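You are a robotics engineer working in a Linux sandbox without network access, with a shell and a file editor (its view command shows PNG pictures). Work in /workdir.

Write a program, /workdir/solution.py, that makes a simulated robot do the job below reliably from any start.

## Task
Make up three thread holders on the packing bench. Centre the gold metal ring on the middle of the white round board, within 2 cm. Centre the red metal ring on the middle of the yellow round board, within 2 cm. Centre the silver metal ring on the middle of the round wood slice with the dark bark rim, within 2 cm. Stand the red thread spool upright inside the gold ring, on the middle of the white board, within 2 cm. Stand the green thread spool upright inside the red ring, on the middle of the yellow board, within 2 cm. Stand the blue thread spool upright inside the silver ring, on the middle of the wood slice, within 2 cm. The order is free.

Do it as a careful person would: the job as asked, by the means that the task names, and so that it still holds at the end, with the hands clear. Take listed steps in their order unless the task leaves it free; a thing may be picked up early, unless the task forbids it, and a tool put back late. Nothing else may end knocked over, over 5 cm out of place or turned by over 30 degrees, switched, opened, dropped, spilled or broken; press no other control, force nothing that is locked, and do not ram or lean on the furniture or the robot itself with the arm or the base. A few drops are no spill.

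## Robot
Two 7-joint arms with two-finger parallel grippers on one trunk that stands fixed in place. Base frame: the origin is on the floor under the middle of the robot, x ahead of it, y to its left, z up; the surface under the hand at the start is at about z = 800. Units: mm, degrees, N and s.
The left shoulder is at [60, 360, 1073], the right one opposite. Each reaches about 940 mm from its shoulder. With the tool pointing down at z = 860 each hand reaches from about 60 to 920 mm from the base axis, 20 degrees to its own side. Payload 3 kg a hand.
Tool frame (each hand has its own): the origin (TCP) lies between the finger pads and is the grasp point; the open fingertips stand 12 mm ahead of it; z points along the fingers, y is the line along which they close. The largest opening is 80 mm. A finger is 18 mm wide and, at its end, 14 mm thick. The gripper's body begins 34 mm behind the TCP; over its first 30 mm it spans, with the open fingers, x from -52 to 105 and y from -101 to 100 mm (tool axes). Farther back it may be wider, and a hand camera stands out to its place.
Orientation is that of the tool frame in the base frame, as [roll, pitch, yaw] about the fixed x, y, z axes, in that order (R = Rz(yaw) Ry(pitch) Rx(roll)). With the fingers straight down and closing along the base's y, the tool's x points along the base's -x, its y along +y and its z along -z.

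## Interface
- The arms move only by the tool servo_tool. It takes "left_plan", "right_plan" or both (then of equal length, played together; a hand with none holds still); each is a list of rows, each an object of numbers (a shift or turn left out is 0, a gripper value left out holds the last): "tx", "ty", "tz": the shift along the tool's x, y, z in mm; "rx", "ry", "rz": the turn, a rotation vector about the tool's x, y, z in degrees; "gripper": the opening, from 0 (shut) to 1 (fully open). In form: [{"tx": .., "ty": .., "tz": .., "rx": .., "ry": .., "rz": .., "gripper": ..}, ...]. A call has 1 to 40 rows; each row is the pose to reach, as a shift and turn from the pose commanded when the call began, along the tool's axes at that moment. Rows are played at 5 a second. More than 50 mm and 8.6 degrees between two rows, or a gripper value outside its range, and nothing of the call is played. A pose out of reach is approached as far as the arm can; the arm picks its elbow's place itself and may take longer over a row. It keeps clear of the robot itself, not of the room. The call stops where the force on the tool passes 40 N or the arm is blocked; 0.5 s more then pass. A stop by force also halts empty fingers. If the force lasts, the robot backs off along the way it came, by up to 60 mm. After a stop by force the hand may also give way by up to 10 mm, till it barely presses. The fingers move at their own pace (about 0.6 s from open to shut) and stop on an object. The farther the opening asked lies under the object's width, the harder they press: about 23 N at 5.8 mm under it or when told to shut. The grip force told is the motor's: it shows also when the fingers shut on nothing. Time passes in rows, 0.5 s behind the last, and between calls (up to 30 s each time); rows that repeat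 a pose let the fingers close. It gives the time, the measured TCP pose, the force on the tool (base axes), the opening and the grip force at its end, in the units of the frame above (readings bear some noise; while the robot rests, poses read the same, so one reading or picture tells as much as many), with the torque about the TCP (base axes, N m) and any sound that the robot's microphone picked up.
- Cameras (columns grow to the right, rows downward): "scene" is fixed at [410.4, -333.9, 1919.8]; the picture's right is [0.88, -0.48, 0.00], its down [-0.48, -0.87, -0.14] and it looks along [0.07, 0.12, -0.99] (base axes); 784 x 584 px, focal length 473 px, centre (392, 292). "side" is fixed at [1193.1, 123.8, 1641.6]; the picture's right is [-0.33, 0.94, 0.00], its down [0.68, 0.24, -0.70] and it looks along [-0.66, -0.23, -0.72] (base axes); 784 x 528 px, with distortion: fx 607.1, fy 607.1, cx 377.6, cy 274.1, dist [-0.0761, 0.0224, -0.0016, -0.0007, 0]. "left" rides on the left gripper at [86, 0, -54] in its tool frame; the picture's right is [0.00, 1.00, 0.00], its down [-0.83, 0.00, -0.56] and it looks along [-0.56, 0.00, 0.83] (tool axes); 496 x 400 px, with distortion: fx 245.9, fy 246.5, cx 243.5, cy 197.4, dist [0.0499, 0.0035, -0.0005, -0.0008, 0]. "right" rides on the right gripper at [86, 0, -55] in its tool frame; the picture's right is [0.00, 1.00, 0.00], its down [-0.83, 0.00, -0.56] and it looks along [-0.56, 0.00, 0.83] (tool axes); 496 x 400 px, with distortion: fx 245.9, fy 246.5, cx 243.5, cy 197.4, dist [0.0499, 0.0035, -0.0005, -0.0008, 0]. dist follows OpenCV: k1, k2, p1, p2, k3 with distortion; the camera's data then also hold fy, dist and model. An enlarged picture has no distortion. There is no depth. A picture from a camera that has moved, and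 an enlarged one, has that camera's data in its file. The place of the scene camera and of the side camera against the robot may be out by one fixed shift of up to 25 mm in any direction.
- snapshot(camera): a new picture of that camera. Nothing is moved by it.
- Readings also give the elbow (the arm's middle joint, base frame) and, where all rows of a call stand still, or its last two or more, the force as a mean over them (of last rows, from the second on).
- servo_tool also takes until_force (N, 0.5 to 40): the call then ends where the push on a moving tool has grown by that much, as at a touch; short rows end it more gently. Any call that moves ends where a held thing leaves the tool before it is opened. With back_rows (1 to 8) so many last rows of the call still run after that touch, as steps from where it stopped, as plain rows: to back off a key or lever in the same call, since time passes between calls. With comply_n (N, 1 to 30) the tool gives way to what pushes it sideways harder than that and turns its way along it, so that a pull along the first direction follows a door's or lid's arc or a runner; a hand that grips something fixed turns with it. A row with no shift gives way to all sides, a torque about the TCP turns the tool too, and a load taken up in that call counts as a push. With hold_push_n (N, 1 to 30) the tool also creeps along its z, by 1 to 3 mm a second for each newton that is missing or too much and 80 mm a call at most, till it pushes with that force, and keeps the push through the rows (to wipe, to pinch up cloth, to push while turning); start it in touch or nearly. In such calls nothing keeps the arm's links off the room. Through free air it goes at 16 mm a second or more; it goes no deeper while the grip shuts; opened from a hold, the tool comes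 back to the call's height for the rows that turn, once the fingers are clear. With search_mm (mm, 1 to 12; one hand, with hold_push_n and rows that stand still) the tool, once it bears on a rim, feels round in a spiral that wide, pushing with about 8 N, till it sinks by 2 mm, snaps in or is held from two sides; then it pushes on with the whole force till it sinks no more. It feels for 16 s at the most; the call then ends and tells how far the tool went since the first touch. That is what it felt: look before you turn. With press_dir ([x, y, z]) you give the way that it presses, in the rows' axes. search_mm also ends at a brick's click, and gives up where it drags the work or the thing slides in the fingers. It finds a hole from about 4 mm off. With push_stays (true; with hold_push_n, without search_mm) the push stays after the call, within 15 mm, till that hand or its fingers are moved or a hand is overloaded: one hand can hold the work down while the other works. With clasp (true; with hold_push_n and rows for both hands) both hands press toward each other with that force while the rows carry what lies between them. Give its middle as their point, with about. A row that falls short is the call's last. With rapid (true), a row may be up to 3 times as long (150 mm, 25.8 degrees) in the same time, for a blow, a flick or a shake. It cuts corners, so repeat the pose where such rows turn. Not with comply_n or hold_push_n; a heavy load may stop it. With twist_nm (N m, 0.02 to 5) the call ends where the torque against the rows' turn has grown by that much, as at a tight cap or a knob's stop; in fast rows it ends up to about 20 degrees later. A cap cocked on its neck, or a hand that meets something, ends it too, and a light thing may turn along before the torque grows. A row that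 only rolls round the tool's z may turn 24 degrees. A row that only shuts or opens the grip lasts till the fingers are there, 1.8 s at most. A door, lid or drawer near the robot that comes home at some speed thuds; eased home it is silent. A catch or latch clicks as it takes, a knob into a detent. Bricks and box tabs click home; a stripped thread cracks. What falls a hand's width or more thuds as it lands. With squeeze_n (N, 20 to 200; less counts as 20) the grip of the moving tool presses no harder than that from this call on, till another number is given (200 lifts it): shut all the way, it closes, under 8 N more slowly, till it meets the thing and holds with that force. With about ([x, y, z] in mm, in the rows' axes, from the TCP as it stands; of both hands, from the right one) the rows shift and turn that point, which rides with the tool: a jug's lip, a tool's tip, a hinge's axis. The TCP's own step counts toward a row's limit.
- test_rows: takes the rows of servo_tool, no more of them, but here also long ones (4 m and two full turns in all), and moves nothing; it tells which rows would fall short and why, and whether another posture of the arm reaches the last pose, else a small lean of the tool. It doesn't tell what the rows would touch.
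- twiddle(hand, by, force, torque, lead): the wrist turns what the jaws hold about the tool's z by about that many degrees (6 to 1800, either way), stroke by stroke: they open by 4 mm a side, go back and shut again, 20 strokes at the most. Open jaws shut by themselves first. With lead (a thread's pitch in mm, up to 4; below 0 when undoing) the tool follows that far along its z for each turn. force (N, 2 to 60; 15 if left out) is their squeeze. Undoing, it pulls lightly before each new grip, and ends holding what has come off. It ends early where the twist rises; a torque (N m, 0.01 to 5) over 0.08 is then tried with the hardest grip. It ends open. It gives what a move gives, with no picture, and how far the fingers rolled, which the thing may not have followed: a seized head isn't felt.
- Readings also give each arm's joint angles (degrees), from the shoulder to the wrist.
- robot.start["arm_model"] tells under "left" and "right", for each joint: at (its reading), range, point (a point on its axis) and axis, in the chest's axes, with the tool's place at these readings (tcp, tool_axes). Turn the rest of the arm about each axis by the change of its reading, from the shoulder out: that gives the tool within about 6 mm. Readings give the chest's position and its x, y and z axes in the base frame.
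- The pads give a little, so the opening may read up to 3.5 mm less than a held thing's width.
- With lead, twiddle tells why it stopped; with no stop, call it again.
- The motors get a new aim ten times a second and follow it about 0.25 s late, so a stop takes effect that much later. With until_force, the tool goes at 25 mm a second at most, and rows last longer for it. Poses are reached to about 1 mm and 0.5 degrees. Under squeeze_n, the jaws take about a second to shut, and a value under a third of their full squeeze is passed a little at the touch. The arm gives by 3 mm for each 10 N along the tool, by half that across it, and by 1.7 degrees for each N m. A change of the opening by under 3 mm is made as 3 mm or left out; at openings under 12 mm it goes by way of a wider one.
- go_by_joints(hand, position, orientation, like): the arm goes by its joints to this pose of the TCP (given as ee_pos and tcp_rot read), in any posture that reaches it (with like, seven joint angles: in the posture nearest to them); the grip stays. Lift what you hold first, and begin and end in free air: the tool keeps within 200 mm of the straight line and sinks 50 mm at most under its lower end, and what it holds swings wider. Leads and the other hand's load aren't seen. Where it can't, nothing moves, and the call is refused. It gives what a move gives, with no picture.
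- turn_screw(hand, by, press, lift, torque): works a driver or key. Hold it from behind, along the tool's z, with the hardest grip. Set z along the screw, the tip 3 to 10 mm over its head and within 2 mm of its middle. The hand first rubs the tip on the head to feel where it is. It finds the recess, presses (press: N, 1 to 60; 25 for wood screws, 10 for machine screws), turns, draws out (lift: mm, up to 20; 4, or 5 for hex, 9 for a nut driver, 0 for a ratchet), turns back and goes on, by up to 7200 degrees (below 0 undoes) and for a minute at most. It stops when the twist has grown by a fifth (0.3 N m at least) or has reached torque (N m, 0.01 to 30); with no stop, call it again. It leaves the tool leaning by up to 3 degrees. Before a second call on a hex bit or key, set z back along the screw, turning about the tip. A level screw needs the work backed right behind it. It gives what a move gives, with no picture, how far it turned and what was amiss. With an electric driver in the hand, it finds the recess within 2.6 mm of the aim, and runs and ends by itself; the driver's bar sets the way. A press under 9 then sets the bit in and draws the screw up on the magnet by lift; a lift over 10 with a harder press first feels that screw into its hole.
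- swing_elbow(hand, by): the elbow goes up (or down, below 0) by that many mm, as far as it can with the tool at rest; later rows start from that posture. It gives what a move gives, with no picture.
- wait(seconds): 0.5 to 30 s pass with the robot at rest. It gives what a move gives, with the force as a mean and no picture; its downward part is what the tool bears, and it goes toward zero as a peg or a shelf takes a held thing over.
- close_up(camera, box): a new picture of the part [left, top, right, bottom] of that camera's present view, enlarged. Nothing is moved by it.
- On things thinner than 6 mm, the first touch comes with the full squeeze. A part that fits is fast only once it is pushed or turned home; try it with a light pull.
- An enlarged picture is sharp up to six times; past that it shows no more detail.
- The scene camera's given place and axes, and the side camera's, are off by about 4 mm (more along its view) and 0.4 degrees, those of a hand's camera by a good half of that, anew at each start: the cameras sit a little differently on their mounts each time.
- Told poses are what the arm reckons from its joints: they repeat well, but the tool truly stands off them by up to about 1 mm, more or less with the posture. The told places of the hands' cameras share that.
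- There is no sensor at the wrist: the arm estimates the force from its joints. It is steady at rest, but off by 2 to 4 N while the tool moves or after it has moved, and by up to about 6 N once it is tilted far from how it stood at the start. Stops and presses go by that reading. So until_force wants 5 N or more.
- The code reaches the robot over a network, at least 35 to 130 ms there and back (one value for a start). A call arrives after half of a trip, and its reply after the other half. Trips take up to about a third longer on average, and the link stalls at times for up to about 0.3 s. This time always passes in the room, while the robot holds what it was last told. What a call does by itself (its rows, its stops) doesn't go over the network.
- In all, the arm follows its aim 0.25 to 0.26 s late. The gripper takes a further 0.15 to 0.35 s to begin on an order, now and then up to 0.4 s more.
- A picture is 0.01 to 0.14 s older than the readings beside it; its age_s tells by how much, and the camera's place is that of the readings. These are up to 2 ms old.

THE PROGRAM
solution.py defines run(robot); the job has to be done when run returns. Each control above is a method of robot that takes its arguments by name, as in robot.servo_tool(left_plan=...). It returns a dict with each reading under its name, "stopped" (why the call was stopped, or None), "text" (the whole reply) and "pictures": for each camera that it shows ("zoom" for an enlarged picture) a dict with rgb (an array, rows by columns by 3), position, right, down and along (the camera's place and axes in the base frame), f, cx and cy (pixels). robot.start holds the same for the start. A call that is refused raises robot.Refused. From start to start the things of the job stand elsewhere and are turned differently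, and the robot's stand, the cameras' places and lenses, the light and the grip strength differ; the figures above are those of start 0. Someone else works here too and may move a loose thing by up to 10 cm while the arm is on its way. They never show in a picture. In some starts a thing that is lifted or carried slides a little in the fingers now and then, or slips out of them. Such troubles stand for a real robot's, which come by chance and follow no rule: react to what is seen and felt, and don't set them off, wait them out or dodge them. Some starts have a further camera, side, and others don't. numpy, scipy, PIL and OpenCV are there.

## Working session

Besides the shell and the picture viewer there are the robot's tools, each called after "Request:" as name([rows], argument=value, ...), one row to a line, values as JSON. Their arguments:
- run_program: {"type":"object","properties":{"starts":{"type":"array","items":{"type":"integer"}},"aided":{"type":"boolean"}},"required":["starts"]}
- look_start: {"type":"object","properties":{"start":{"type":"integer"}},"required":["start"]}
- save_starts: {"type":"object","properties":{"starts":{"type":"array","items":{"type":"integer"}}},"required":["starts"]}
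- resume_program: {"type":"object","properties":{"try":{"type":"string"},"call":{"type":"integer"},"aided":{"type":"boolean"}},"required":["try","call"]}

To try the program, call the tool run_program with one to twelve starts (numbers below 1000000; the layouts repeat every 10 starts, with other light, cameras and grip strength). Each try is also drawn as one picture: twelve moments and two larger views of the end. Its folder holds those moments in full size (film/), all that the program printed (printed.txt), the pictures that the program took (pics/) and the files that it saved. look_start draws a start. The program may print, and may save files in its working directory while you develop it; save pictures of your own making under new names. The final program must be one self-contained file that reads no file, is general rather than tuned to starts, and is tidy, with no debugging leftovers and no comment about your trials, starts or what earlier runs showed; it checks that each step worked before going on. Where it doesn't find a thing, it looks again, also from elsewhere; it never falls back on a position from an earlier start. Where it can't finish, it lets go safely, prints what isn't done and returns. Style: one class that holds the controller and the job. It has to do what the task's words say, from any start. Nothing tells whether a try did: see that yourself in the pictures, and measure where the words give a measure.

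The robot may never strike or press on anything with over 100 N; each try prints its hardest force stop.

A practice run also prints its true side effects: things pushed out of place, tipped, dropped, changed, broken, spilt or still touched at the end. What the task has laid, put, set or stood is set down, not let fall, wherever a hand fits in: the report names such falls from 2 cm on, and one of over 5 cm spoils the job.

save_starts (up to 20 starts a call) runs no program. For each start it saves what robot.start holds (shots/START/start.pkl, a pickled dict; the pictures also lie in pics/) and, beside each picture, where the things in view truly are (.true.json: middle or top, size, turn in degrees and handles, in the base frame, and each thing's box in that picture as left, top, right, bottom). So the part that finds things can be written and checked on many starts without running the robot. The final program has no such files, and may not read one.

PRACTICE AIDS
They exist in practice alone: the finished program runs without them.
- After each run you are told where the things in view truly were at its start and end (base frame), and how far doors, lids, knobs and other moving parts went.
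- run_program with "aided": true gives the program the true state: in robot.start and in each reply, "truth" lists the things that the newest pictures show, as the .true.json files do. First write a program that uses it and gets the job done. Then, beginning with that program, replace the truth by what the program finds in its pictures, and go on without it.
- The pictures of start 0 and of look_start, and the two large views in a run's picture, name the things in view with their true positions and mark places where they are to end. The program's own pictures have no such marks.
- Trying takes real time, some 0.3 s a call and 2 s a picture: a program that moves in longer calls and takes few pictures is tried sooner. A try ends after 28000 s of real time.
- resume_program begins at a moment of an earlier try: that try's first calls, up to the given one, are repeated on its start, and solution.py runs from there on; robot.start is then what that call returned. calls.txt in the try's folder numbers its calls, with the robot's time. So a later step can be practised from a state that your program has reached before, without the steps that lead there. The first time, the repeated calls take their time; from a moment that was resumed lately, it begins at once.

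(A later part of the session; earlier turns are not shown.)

View /workdir/view/a.png

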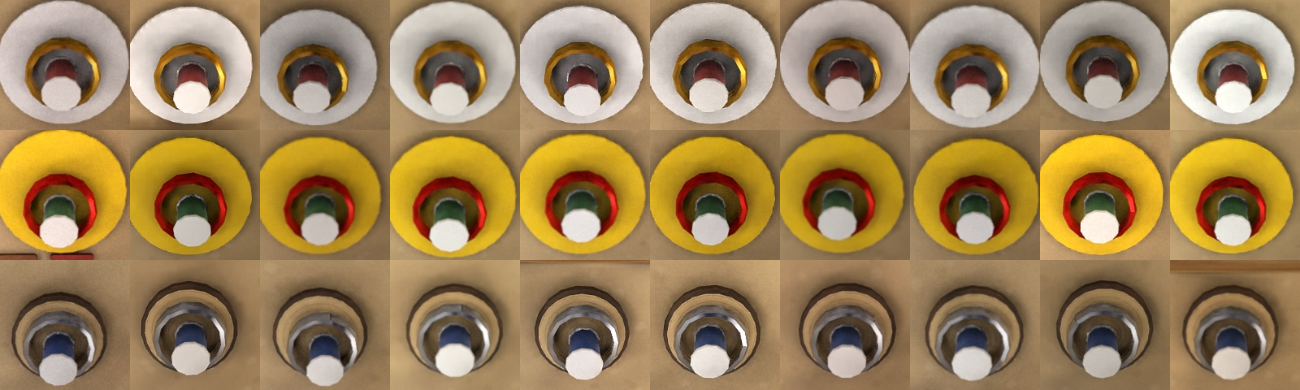

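Request:
run_program(starts=[4810,52371,90412,137773,208154,333335,471296,588887,690008,777719,845520,912343])

```text
start 4810: the program ran to its end; ended at 204 s after 137 calls; force stops 0; side effects: none; picture: runs/023_start4810/film.png
truly, at the start (base frame, mm): wire coil middle [626.0, -199.0, 808.0], turned -113.0 degrees; round board middle [594.0, 6.0, 804.0], turned 172.0 degrees; wire coil middle [641.0, 267.0, 808.0], turned 169.0 degrees; round board middle [704.0, 153.0, 804.0], turned 89.0 degrees; wire coil middle [548.0, -622.0, 808.0], turned 71.0 degrees; wood slice middle [594.0, -317.0, 806.0], turned 88.0 degrees; thread spool middle [708.0, 31.0, 821.0], turned -134.0 degrees; thread spool middle [591.0, 373.0, 821.0], turned 69.0 degrees; thread spool middle [701.0, -41.0, 821.0], turned 109.0 degrees; rubber stamp middle [810.0, -235.0, 835.0], turned -90.0 degrees; ink pad middle [810.0, -340.0, 807.0], turned 90.0 degrees; wooden plaque middle [810.0, -450.0, 806.0], turned -90.0 degrees; rubber stamp middle [895.0, -235.0, 835.0], turned -90.0 degrees; acrylic bottle middle [920.0, -345.0, 849.0], turned -90.0 degrees; flat kit box middle [840.0, -90.0, 815.0], turned -90.0 degrees; acrylic bottle middle [920.0, -400.0, 849.0], turned -90.0 degrees
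truly, at the end (base frame, mm): wire coil middle [594.0, 7.0, 816.0], turned -113.0 degrees; round board middle [594.0, 6.0, 804.0], turned 172.0 degrees; wire coil middle [705.0, 153.0, 816.0], turned 173.0 degrees; round board middle [704.0, 153.0, 804.0], turned 89.0 degrees; wire coil middle [595.0, -316.0, 820.0], turned 71.0 degrees; wood slice middle [594.0, -317.0, 806.0], turned 88.0 degrees; thread spool middle [596.0, 7.0, 829.0], turned -134.0 degrees; thread spool middle [707.0, 153.0, 829.0], turned 70.0 degrees; thread spool middle [594.0, -316.0, 833.0], turned 108.0 degrees; thread spool middle [690.0, 390.0, 821.0], turned 90.0 degrees; glue stick middle [810.0, -650.0, 844.0], turned -90.0 degrees
All three thread holders are made up.

start 52371: the program ran to its end; ended at 224 s after 156 calls; force stops 0; side effects: none; picture: runs/023_start52371/film.png
truly, at the start (base frame, mm): wire coil middle [676.0, -191.0, 808.0], turned 0.0 degrees; round board middle [695.0, -70.0, 804.0], turned -5.0 degrees; wire coil middle [646.0, 252.0, 808.0], turned -57.0 degrees; round board middle [618.0, 110.0, 804.0], turned -31.0 degrees; wire coil middle [711.0, -568.0, 808.0], turned -68.0 degrees; wood slice middle [570.0, -299.0, 806.0], turned -18.0 degrees; thread spool middle [746.0, 121.0, 821.0], turned 126.0 degrees; thread spool middle [574.0, 357.0, 821.0], turned 19.0 degrees; thread spool middle [700.0, -351.0, 821.0], turned -73.0 degrees; thread spool middle [690.0, 390.0, 821.0], turned 90.0 degrees; badge front middle [810.0, 290.0, 803.0], turned 90.0 degrees; leather tag middle [820.0, 165.0, 802.0], turned -90.0 degrees; ink pad middle [810.0, -340.0, 807.0], turned 90.0 degrees; rubber stamp middle [810.0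, -235.0, 835.0], turned -90.0 degrees; leather tag middle [820.0, 100.0, 802.0], turned -90.0 degrees; badge back middle [810.0, 360.0, 803.0], turned 90.0 degrees
truly, at the end (base frame, mm): wire coil middle [698.0, -68.0, 816.0], turned 0.0 degrees; round board middle [695.0, -70.0, 804.0], turned -5.0 degrees; wire coil middle [617.0, 111.0, 816.0], turned -57.0 degrees; round board middle [618.0, 110.0, 804.0], turned -31.0 degrees; wire coil middle [573.0, -298.0, 820.0], turned -67.0 degrees; wood slice middle [570.0, -299.0, 806.0], turned -18.0 degrees; thread spool middle [697.0, -67.0, 829.0], turned 125.0 degrees; thread spool middle [616.0, 112.0, 829.0], turned 36.0 degrees; thread spool middle [575.0, -298.0, 833.0], turned -72.0 degrees; thread spool middle [690.0, 390.0, 821.0], turned 90.0 degrees; paint pot middle [810.0, 510.0, 818.0], turned 90.0 degrees; glue stick middle [810.0, -650.0, 844.0], turned -90.0 degrees
Setback: the green spool slipped out of the fingers
All three thread holders are made up.

start 90412: the program ran to its end; ended at 209 s after 136 calls; force stops 0; side effects: none; picture: runs/023_start90412/film.png
truly, at the start (base frame, mm): wire coil middle [620.0, -172.0, 808.0], turned 73.0 degrees; round board middle [591.0, -34.0, 804.0], turned -54.0 degrees; wire coil middle [605.0, 381.0, 808.0], turned 159.0 degrees; round board middle [678.0, 141.0, 804.0], turned 109.0 degrees; wire coil middle [605.0, -465.0, 808.0], turned 168.0 degrees; wood slice middle [646.0, -347.0, 806.0], turned 107.0 degrees; thread spool middle [730.0, -139.0, 821.0], turned -174.0 degrees; thread spool middle [539.0, 287.0, 821.0], turned -161.0 degrees; thread spool middle [543.0, -158.0, 821.0], turned 133.0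 degrees; thread spool middle [690.0, 390.0, 821.0], turned 90.0 degrees; badge front middle [810.0, 290.0, 803.0], turned 90.0 degrees; leather tag middle [820.0, 165.0, 802.0], turned -90.0 degrees; rubber stamp middle [810.0, -235.0, 835.0], turned -90.0 degrees; badge back middle [810.0, 360.0, 803.0], turned 90.0 degrees; leather tag middle [820.0, 100.0, 802.0], turned -90.0 degrees; ink pad middle [810.0, -340.0, 807.0], turned 90.0 degrees
truly, at the end (base frame, mm): wire coil middle [591.0, -33.0, 816.0], turned 74.0 degrees; round board middle [591.0, -34.0, 804.0], turned -54.0 degrees; wire coil middle [683.0, 142.0, 816.0], turned 156.0 degrees; round board middle [678.0, 141.0, 804.0], turned 109.0 degrees; wire coil middle [647.0, -346.0, 820.0], turned 168.0 degrees; wood slice middle [646.0, -347.0, 806.0], turned 107.0 degrees; thread spool middle [589.0, -32.0, 829.0], turned -174.0 degrees; thread spool middle [684.0, 142.0, 829.0], turned -160.0 degrees; thread spool middle [648.0, -345.0, 833.0], turned 141.0 degrees; thread spool middle [690.0, 390.0, 821.0], turned 90.0 degrees; glue stick middle [810.0, -650.0, 844.0], turned -90.0 degrees; paint pot middle [810.0, 510.0, 818.0], turned 90.0 degrees
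All three thread holders are made up.

start 137773: the program ran to its end; ended at 203 s after 136 calls; force stops 0; side effects: none; picture: runs/023_start137773/film.png
truly, at the start (base frame, mm): wire coil middle [640.0, -246.0, 808.0], turned -113.0 degrees; round board middle [625.0, -100.0, 804.0], turned 90.0 degrees; wire coil middle [585.0, 329.0, 808.0], turned 72.0 degrees; round board middle [599.0, 62.0, 804.0], turned -142.0 degrees; wire coil middle [634.0, -643.0, 808.0], turned 169.0 degrees; wood slice middle [594.0, -368.0, 806.0], turned -35.0 degrees; thread spool middle [682.0, 232.0, 821.0], turned 174.0 degrees; thread spool middle [720.0, 138.0, 821.0], turned -148.0 degrees; thread spool middle [539.0, -192.0, 821.0], turned 105.0 degrees; thread spool middle [690.0, 340.0, 821.0], turned 90.0 degrees; rubber stamp middle [810.0, -285.0, 835.0], turned -90.0 degrees; ink pad middle [810.0, -390.0, 807.0], turned 90.0 degrees; badge front middle [810.0, 240.0, 803.0], turned 90.0 degrees; leather tag middle [820.0, 115.0, 802.0], turned -90.0 degrees; flat kit box middle [840.0, -140.0, 815.0], turned -90.0 degrees; leather tag middle [820.0, 50.0, 802.0], turned -90.0 degrees
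truly, at the end (base frame, mm): wire coil middle [625.0, -100.0, 816.0], turned -114.0 degrees; round board middle [625.0, -100.0, 804.0], turned 90.0 degrees; wire coil middle [598.0, 62.0, 816.0], turned 72.0 degrees; round board middle [599.0, 62.0, 804.0], turned -142.0 degrees; wire coil middle [593.0, -368.0, 820.0], turned 168.0 degrees; wood slice middle [594.0, -368.0, 806.0], turned -35.0 degrees; thread spool middle [626.0, -98.0, 829.0], turned 174.0 degrees; thread spool middle [600.0, 62.0, 829.0], turned -147.0 degrees; thread spool middle [594.0, -367.0, 833.0], turned 106.0 degrees; thread spool middle [690.0, 340.0, 821.0], turned 90.0 degrees; paint pot middle [810.0, 535.0, 818.0], turned 90.0 degrees
All three thread holders are made up.

start 208154: the program ran to its end; ended at 199 s after 136 calls; force stops 0; side effects: none; picture: runs/023_start208154/film.png
truly, at the start (base frame, mm): wire coil middle [683.0, -206.0, 808.0], turned -89.0 degrees; round board middle [582.0, -56.0, 804.0], turned -92.0 degrees; wire coil middle [641.0, 472.0, 808.0], turned 145.0 degrees; round board middle [591.0, 94.0, 804.0], turned -172.0 degrees; wire coil middle [702.0, -579.0, 808.0], turned 19.0 degrees; wood slice middle [563.0, -237.0, 806.0], turned 60.0 degrees; thread spool middle [708.0, -139.0, 821.0], turned 91.0 degrees; thread spool middle [658.0, 341.0, 821.0], turned -100.0 degrees; thread spool middle [714.0, -313.0, 821.0], turned -142.0 degrees; ink pad middle [810.0, -340.0, 807.0], turned 90.0 degrees; leather tag middle [820.0, 165.0, 802.0], turned -90.0 degrees; leather tag middle [820.0, 100.0, 802.0], turned -90.0 degrees; wooden plaque middle [810.0, -450.0, 806.0], turned -90.0 degrees; rubber stamp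 middle [810.0, -235.0, 835.0], turned -90.0 degrees; thread spool middle [690.0, 390.0, 821.0], turned 90.0 degrees; badge front middle [810.0, 290.0, 803.0], turned 90.0 degrees
truly, at the end (base frame, mm): wire coil middle [579.0, -56.0, 816.0], turned -89.0 degrees; round board middle [582.0, -56.0, 804.0], turned -92.0 degrees; wire coil middle [590.0, 94.0, 816.0], turned 145.0 degrees; round board middle [591.0, 94.0, 804.0], turned -172.0 degrees; wire coil middle [566.0, -236.0, 820.0], turned 20.0 degrees; wood slice middle [563.0, -237.0, 806.0], turned 60.0 degrees; thread spool middle [577.0, -55.0, 829.0], turned 91.0 degrees; thread spool middle [591.0, 94.0, 829.0], turned -98.0 degrees; thread spool middle [567.0, -235.0, 833.0], turned -142.0 degrees; thread spool middle [690.0, 390.0, 821.0], turned 90.0 degrees; paint pot middle [810.0, 510.0, 818.0], turned 90.0 degrees; glue stick middle [810.0, -650.0, 844.0], turned -90.0 degrees
All three thread holders are made up.

start 333335: the program ran to its end; ended at 200 s after 137 calls; force stops 0; side effects: none; picture: runs/023_start333335/film.png
truly, at the start (base frame, mm): wire coil middle [534.0, -122.0, 808.0], turned -123.0 degrees; round board middle [625.0, 0.0, 804.0], turned 90.0 degrees; wire coil middle [610.0, 395.0, 808.0], turned 70.0 degrees; round board middle [577.0, 191.0, 804.0], turned 148.0 degrees; wire coil middle [627.0, -612.0, 808.0], turned 91.0 degrees; wood slice middle [636.0, -490.0, 806.0], turned 68.0 degrees; thread spool middle [726.0, 252.0, 821.0], turned 71.0 degrees; thread spool middle [716.0, 328.0, 821.0], turned 65.0 degrees; thread spool middle [741.0, -209.0, 821.0], turned 41.0 degrees; thread spool middle [690.0, 440.0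, 821.0], turned 90.0 degrees; badge front middle [810.0, 340.0, 803.0], turned 90.0 degrees; leather tag middle [820.0, 215.0, 802.0], turned -90.0 degrees; leather tag middle [820.0, 150.0, 802.0], turned -90.0 degrees; badge back middle [810.0, 410.0, 803.0], turned 90.0 degrees; badge back middle [810.0, 480.0, 803.0], turned 90.0 degrees; rubber stamp middle [810.0, -185.0, 835.0], turned -90.0 degrees
truly, at the end (base frame, mm): wire coil middle [623.0, 0.0, 816.0], turned -123.0 degrees; round board middle [625.0, 0.0, 804.0], turned 90.0 degrees; wire coil middle [576.0, 190.0, 816.0], turned 70.0 degrees; round board middle [577.0, 191.0, 804.0], turned 148.0 degrees; wire coil middle [640.0, -490.0, 820.0], turned 91.0 degrees; wood slice middle [636.0, -490.0, 806.0], turned 68.0 degrees; thread spool middle [621.0, 0.0, 829.0], turned 72.0 degrees; thread spool middle [574.0, 190.0, 829.0], turned 66.0 degrees; thread spool middle [638.0, -490.0, 833.0], turned 41.0 degrees; thread spool middle [690.0, 440.0, 821.0], turned 90.0 degrees; glue stick middle [810.0, -600.0, 844.0], turned -90.0 degrees; paint pot middle [810.0, 560.0, 818.0], turned 90.0 degrees
All three thread holders are made up.

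start 471296: the program ran to its end; ended at 200 s after 136 calls; force stops 0; side effects: none; picture: runs/023_start471296/film.png
truly, at the start (base frame, mm): wire coil middle [719.0, -132.0, 808.0], turned 72.0 degrees; round board middle [618.0, -8.0, 804.0], turned -87.0 degrees; wire coil middle [573.0, 451.0, 808.0], turned -27.0 degrees; round board middle [669.0, 190.0, 804.0], turned -82.0 degrees; wire coil middle [627.0, -490.0, 808.0], turned 134.0 degrees; wood slice middle [611.0, -244.0, 806.0], turned -8.0 degrees; thread spool middle [532.0, 156.0, 821.0], turned 130.0 degrees; thread spool middle [664.0, 471.0, 821.0], turned 99.0 degrees; thread spool middle [526.0, -109.0, 821.0], turned -47.0 degrees; rubber stamp middle [810.0, -235.0, 835.0], turned -90.0 degrees; thread spool middle [690.0, 390.0, 821.0], turned 90.0 degrees; ink pad middle [810.0, -340.0, 807.0], turned 90.0 degrees; flat kit box middle [840.0, -90.0, 815.0], turned -90.0 degrees; rubber stamp middle [895.0, -235.0, 835.0], turned -90.0 degrees; badge front middle [810.0, 290.0, 803.0], turned 90.0 degrees; leather tag middle [820.0, 165.0, 802.0], turned -90.0 degrees
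truly, at the end (base frame, mm): wire coil middle [618.0, -8.0, 816.0], turned 72.0 degrees; round board middle [618.0, -8.0, 804.0], turned -87.0 degrees; wire coil middle [668.0, 190.0, 816.0], turned -27.0 degrees; round board middle [669.0, 190.0, 804.0], turned -82.0 degrees; wire coil middle [615.0, -245.0, 820.0], turned 134.0 degrees; wood slice middle [611.0, -244.0, 806.0], turned -8.0 degrees; thread spool middle [618.0, -8.0, 829.0], turned 150.0 degrees; thread spool middle [667.0, 190.0, 829.0], turned 117.0 degrees; thread spool middle [614.0, -246.0, 833.0], turned -32.0 degrees; thread spool middle [690.0, 390.0, 821.0], turned 90.0 degrees; paint pot middle [810.0, 510.0, 818.0], turned 90.0 degrees; glue stick middle [810.0, -650.0, 844.0], turned -90.0 degrees
All three thread holders are made up.

start 588887: the program ran to its end; ended at 221 s after 151 calls; force stops 0; side effects: none; picture: runs/023_start588887/film.png
truly, at the start (base frame, mm): wire coil middle [677.0, -249.0, 808.0], turned -118.0 degrees; round board middle [650.0, -73.0, 804.0], turned -90.0 degrees; wire coil middle [568.0, 355.0, 808.0], turned -154.0 degrees; round board middle [576.0, 136.0, 804.0], turned -46.0 degrees; wire coil middle [538.0, -595.0, 808.0], turned 64.0 degrees; wood slice middle [692.0, -488.0, 806.0], turned 21.0 degrees; thread spool middle [716.0, -175.0, 821.0], turned -106.0 degrees; thread spool middle [716.0, 290.0, 821.0], turned -115.0 degrees; thread spool middle [543.0, -158.0, 821.0], turned -28.0 degrees; thread spool middle [690.0, 390.0, 821.0], turned 90.0 degrees; leather tag middle [820.0, 165.0, 802.0], turned -90.0 degrees; leather tag middle [820.0, 100.0, 802.0], turned -90.0 degrees; badge front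 middle [810.0, 290.0, 803.0], turned 90.0 degrees; ink pad middle [810.0, -340.0, 807.0], turned 90.0 degrees; wooden plaque middle [810.0, -450.0, 806.0], turned -90.0 degrees; rubber stamp middle [810.0, -235.0, 835.0], turned -90.0 degrees
truly, at the end (base frame, mm): wire coil middle [651.0, -73.0, 816.0], turned -118.0 degrees; round board middle [650.0, -73.0, 804.0], turned -90.0 degrees; wire coil middle [573.0, 136.0, 816.0], turned -154.0 degrees; round board middle [576.0, 136.0, 804.0], turned -46.0 degrees; wire coil middle [694.0, -488.0, 820.0], turned 64.0 degrees; wood slice middle [692.0, -488.0, 806.0], turned 21.0 degrees; thread spool middle [650.0, -74.0, 829.0], turned -106.0 degrees; thread spool middle [572.0, 137.0, 829.0], turned -115.0 degrees; thread spool middle [693.0, -489.0, 833.0], turned -23.0 degrees; thread spool middle [690.0, 390.0, 821.0], turned 90.0 degrees; paint pot middle [810.0, 510.0, 818.0], turned 90.0 degrees; glue stick middle [810.0, -650.0, 844.0], turned -90.0 degrees
Setback: the blue spool has moved
All three thread holders are made up.

start 690008: the program ran to its end; ended at 212 s after 137 calls; force stops 0; side effects: none; picture: runs/023_start690008/film.png
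truly, at the start (base frame, mm): wire coil middle [604.0, -245.0, 808.0], turned 42.0 degrees; round board middle [573.0, -74.0, 804.0], turned -114.0 degrees; wire coil middle [524.0, 285.0, 808.0], turned 92.0 degrees; round board middle [662.0, 87.0, 804.0], turned 3.0 degrees; wire coil middle [687.0, -541.0, 808.0], turned -135.0 degrees; wood slice middle [647.0, -370.0, 806.0], turned -67.0 degrees; thread spool middle [731.0, 182.0, 821.0], turned -81.0 degrees; thread spool middle [731.0, 275.0, 821.0], turned -79.0 degrees; thread spool middle [730.0, -119.0, 821.0], turned -27.0 degrees; thread spool middle [690.0, 340.0, 821.0], turned 90.0 degrees; badge front middle [810.0, 240.0, 803.0], turned 90.0 degrees; leather tag middle [820.0, 115.0, 802.0], turned -90.0 degrees; leather tag middle [820.0, 50.0, 802.0], turned -90.0 degrees; badge back middle [810.0, 310.0, 803.0], turned 90.0 degrees; badge back middle [810.0, 380.0, 803.0], turned 90.0 degrees; rubber stamp middle [810.0, -285.0, 835.0], turned -90.0 degrees
truly, at the end (base frame, mm): wire coil middle [573.0, -74.0, 816.0], turned 42.0 degrees; round board middle [573.0, -74.0, 804.0], turned -114.0 degrees; wire coil middle [662.0, 86.0, 816.0], turned 93.0 degrees; round board middle [662.0, 87.0, 804.0], turned 3.0 degrees; wire coil middle [651.0, -370.0, 820.0], turned -135.0 degrees; wood slice middle [647.0, -370.0, 806.0], turned -67.0 degrees; thread spool middle [571.0, -75.0, 829.0], turned -80.0 degrees; thread spool middle [661.0, 84.0, 829.0], turned -78.0 degrees; thread spool middle [653.0, -371.0, 833.0], turned -27.0 degrees; thread spool middle [690.0, 340.0, 821.0], turned 90.0 degrees; paint pot middle [810.0, 535.0, 818.0], turned 90.0 degrees
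All three thread holders are made up.

start 777719: the program ran to its end; ended at 283 s after 191 calls; force stops 0; side effects: none; picture: runs/023_start777719/film.png
truly, at the start (base frame, mm): wire coil middle [655.0, -100.0, 808.0], turned 95.0 degrees; round board middle [610.0, 33.0, 804.0], turned -20.0 degrees; wire coil middle [559.0, 493.0, 808.0], turned -150.0 degrees; round board middle [588.0, 231.0, 804.0], turned -163.0 degrees; wire coil middle [611.0, -481.0, 808.0], turned 129.0 degrees; wood slice middle [555.0, -225.0, 806.0], turned 139.0 degrees; thread spool middle [752.0, 135.0, 821.0], turned 178.0 degrees; thread spool middle [745.0, 369.0, 821.0], turned 122.0 degrees; thread spool middle [738.0, -181.0, 821.0], turned -142.0 degrees; leather tag middle [820.0, 215.0, 802.0], turned -90.0 degrees; thread spool middle [690.0, 440.0, 821.0], turned 90.0 degrees; rubber stamp middle [810.0, -185.0, 835.0], turned -90.0 degrees; leather tag middle [820.0, 150.0, 802.0], turned -90.0 degrees; badge front middle [810.0, 340.0, 803.0], turned 90.0 degrees; ink pad middle [810.0, -290.0, 807.0], turned 90.0 degrees; badge back middle [810.0, 410.0, 803.0], turned 90.0 degrees
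truly, at the end (base frame, mm): wire coil middle [609.0, 34.0, 816.0], turned 100.0 degrees; round board middle [610.0, 33.0, 804.0], turned -20.0 degrees; wire coil middle [586.0, 232.0, 816.0], turned -153.0 degrees; round board middle [588.0, 231.0, 804.0], turned -163.0 degrees; wire coil middle [555.0, -224.0, 820.0], turned 129.0 degrees; wood slice middle [555.0, -225.0, 806.0], turned 139.0 degrees; thread spool middle [609.0, 35.0, 829.0], turned -173.0 degrees; thread spool middle [588.0, 234.0, 829.0], turned 122.0 degrees; thread spool middle [555.0, -223.0, 833.0], turned -143.0 degrees; thread spool middle [690.0, 440.0, 821.0], turned 90.0 degrees; glue stick middle [810.0, -600.0, 844.0], turned -90.0 degrees; paint pot middle [810.0, 560.0, 818.0], turned 90.0 degrees
Setback: the gold ring has moved
Setback: the red ring slipped out of the fingers
Setback: the red spool slipped out of the fingers
All three thread holders are made up.

start 845520: the program ran to its end; ended at 230 s after 157 calls; force stops 0; side effects: none; picture: runs/023_start845520/film.png
truly, at the start (base frame, mm): wire coil middle [626.0, -199.0, 808.0], turned -113.0 degrees; round board middle [594.0, 6.0, 804.0], turned 172.0 degrees; wire coil middle [641.0, 267.0, 808.0], turned 169.0 degrees; round board middle [704.0, 153.0, 804.0], turned 89.0 degrees; wire coil middle [548.0, -622.0, 808.0], turned 71.0 degrees; wood slice middle [594.0, -317.0, 806.0], turned 88.0 degrees; thread spool middle [708.0, 31.0, 821.0], turned -134.0 degrees; thread spool middle [591.0, 373.0, 821.0], turned 69.0 degrees; thread spool middle [701.0, -41.0, 821.0], turned 109.0 degrees; thread spool middle [690.0, 390.0, 821.0], turned 90.0 degrees; badge front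 middle [810.0, 290.0, 803.0], turned 90.0 degrees; badge back middle [810.0, 360.0, 803.0], turned 90.0 degrees; leather tag middle [820.0, 165.0, 802.0], turned -90.0 degrees; leather tag middle [820.0, 100.0, 802.0], turned -90.0 degrees; badge back middle [810.0, 430.0, 803.0], turned 90.0 degrees; rubber stamp middle [810.0, -235.0, 835.0], turned -90.0 degrees
truly, at the end (base frame, mm): wire coil middle [594.0, 6.0, 816.0], turned -113.0 degrees; round board middle [594.0, 6.0, 804.0], turned 172.0 degrees; wire coil middle [709.0, 154.0, 816.0], turned 169.0 degrees; round board middle [704.0, 153.0, 804.0], turned 89.0 degrees; wire coil middle [595.0, -317.0, 820.0], turned 72.0 degrees; wood slice middle [594.0, -317.0, 806.0], turned 88.0 degrees; thread spool middle [592.0, 6.0, 829.0], turned -134.0 degrees; thread spool middle [707.0, 153.0, 829.0], turned 69.0 degrees; thread spool middle [595.0, -317.0, 833.0], turned 109.0 degrees; thread spool middle [690.0, 390.0, 821.0], turned 90.0 degrees; paint pot middle [810.0, 510.0, 818.0], turned 90.0 degrees; glue stick middle [810.0, -650.0, 844.0], turned -90.0 degrees
Setback: the silver ring slipped out of the fingers
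All three thread holders are made up.

start 912343: the program ran to its end; ended at 238 s after 156 calls; force stops 0; side effects: none; picture: runs/023_start912343/film.png
truly, at the start (base frame, mm): wire coil middle [640.0, -246.0, 808.0], turned -113.0 degrees; round board middle [625.0, -100.0, 804.0], turned 90.0 degrees; wire coil middle [585.0, 329.0, 808.0], turned 72.0 degrees; round board middle [599.0, 62.0, 804.0], turned -142.0 degrees; wire coil middle [634.0, -643.0, 808.0], turned 169.0 degrees; wood slice middle [594.0, -368.0, 806.0], turned -35.0 degrees; thread spool middle [682.0, 232.0, 821.0], turned 174.0 degrees; thread spool middle [720.0, 138.0, 821.0], turned -147.0 degrees; thread spool middle [539.0, -192.0, 821.0], turned 105.0 degrees; thread spool middle [690.0, 340.0, 821.0], turned 90.0 degrees; badge front middle [810.0, 240.0, 803.0], turned 90.0 degrees; leather tag middle [820.0, 115.0, 802.0], turned -90.0 degrees; badge back middle [810.0, 310.0, 803.0], turned 90.0 degrees; leather tag middle [820.0, 50.0, 802.0], turned -90.0 degrees; badge back middle [810.0, 380.0, 803.0], turned 90.0 degrees
truly, at the end (base frame, mm): wire coil middle [625.0, -100.0, 816.0], turned -113.0 degrees; round board middle [625.0, -100.0, 804.0], turned 90.0 degrees; wire coil middle [598.0, 62.0, 816.0], turned 72.0 degrees; round board middle [599.0, 62.0, 804.0], turned -142.0 degrees; wire coil middle [598.0, -369.0, 820.0], turned 169.0 degrees; wood slice middle [594.0, -368.0, 806.0], turned -35.0 degrees; thread spool middle [623.0, -101.0, 829.0], turned 175.0 degrees; thread spool middle [599.0, 62.0, 829.0], turned -147.0 degrees; thread spool middle [599.0, -369.0, 833.0], turned 107.0 degrees; thread spool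 middle [690.0, 340.0, 821.0], turned 90.0 degrees; paint pot middle [810.0, 535.0, 818.0], turned 90.0 degrees
Setback: the blue spool slipped out of the fingers
All three thread holders are made up.
```

```bash
cd /workdir && cmp solution.py runs/023_start4810/solution.py && cmp solution.py runs/022_start100/solution.py && echo same; cat runs/02[23]_*/printed.txt | sort | uniq -c; grep -l slipped runs/02[23]_*/printed.txt | wc -l; grep -n "#" solution.py | cut -c1-130; python3 - <<'E'
import glob,cv2,numpy as np
rows=[]
for d in sorted(glob.glob('/workdir/runs/023_*')):
    fs=[f for f in sorted(glob.glob(d+'/pics/*.png')) if f.endswith(('left.png','right.png'))][-3:]
    rows.append(np.vstack([cv2.resize(cv2.imread(f)[70:230,168:328],(110,110)) for f in fs]))
cv2.imwrite('/workdir/view/a.png',np.hstack(rows))
E
```

```text
same
     22 All three thread holders are made up.
      1 Setback: the blue spool has moved
      3 Setback: the blue spool slipped out of the fingers
      1 Setback: the gold ring has moved
      1 Setback: the gold ring slipped out of the fingers
      1 Setback: the green spool slipped out of the fingers
      1 Setback: the red ring slipped out of the fingers
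      2 Setback: the red spool slipped out of the fingers
      1 Setback: the silver ring has moved
      2 Setback: the silver ring slipped out of the fingers
7
26:# Taller things come first: they are found first, and then masked out where they hide the flatter ones.
50:# Each survey: the hands' x and yaw, and the y of the left and the right hand at each station.
56:# More than a held thing can sink in the fingers, yet so little that it lands upright if it drops.
58:# The hand's pitch before and after the quarter turn that stands a lying spool up.
77:# Geometry
169:# Pictures
265:        # A silver ring's inner wall mirrors what it lies on.
320:# The chart of the bench: grids of heights
390:    # Moving
500:    # Seeing
699:    # Planning
793:    # Handling
1042:    # The job
```

View /workdir/view/a.png

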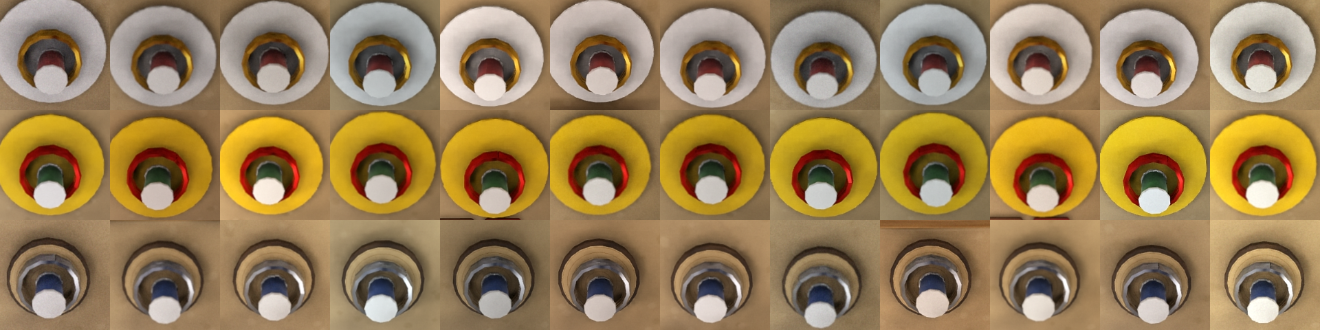

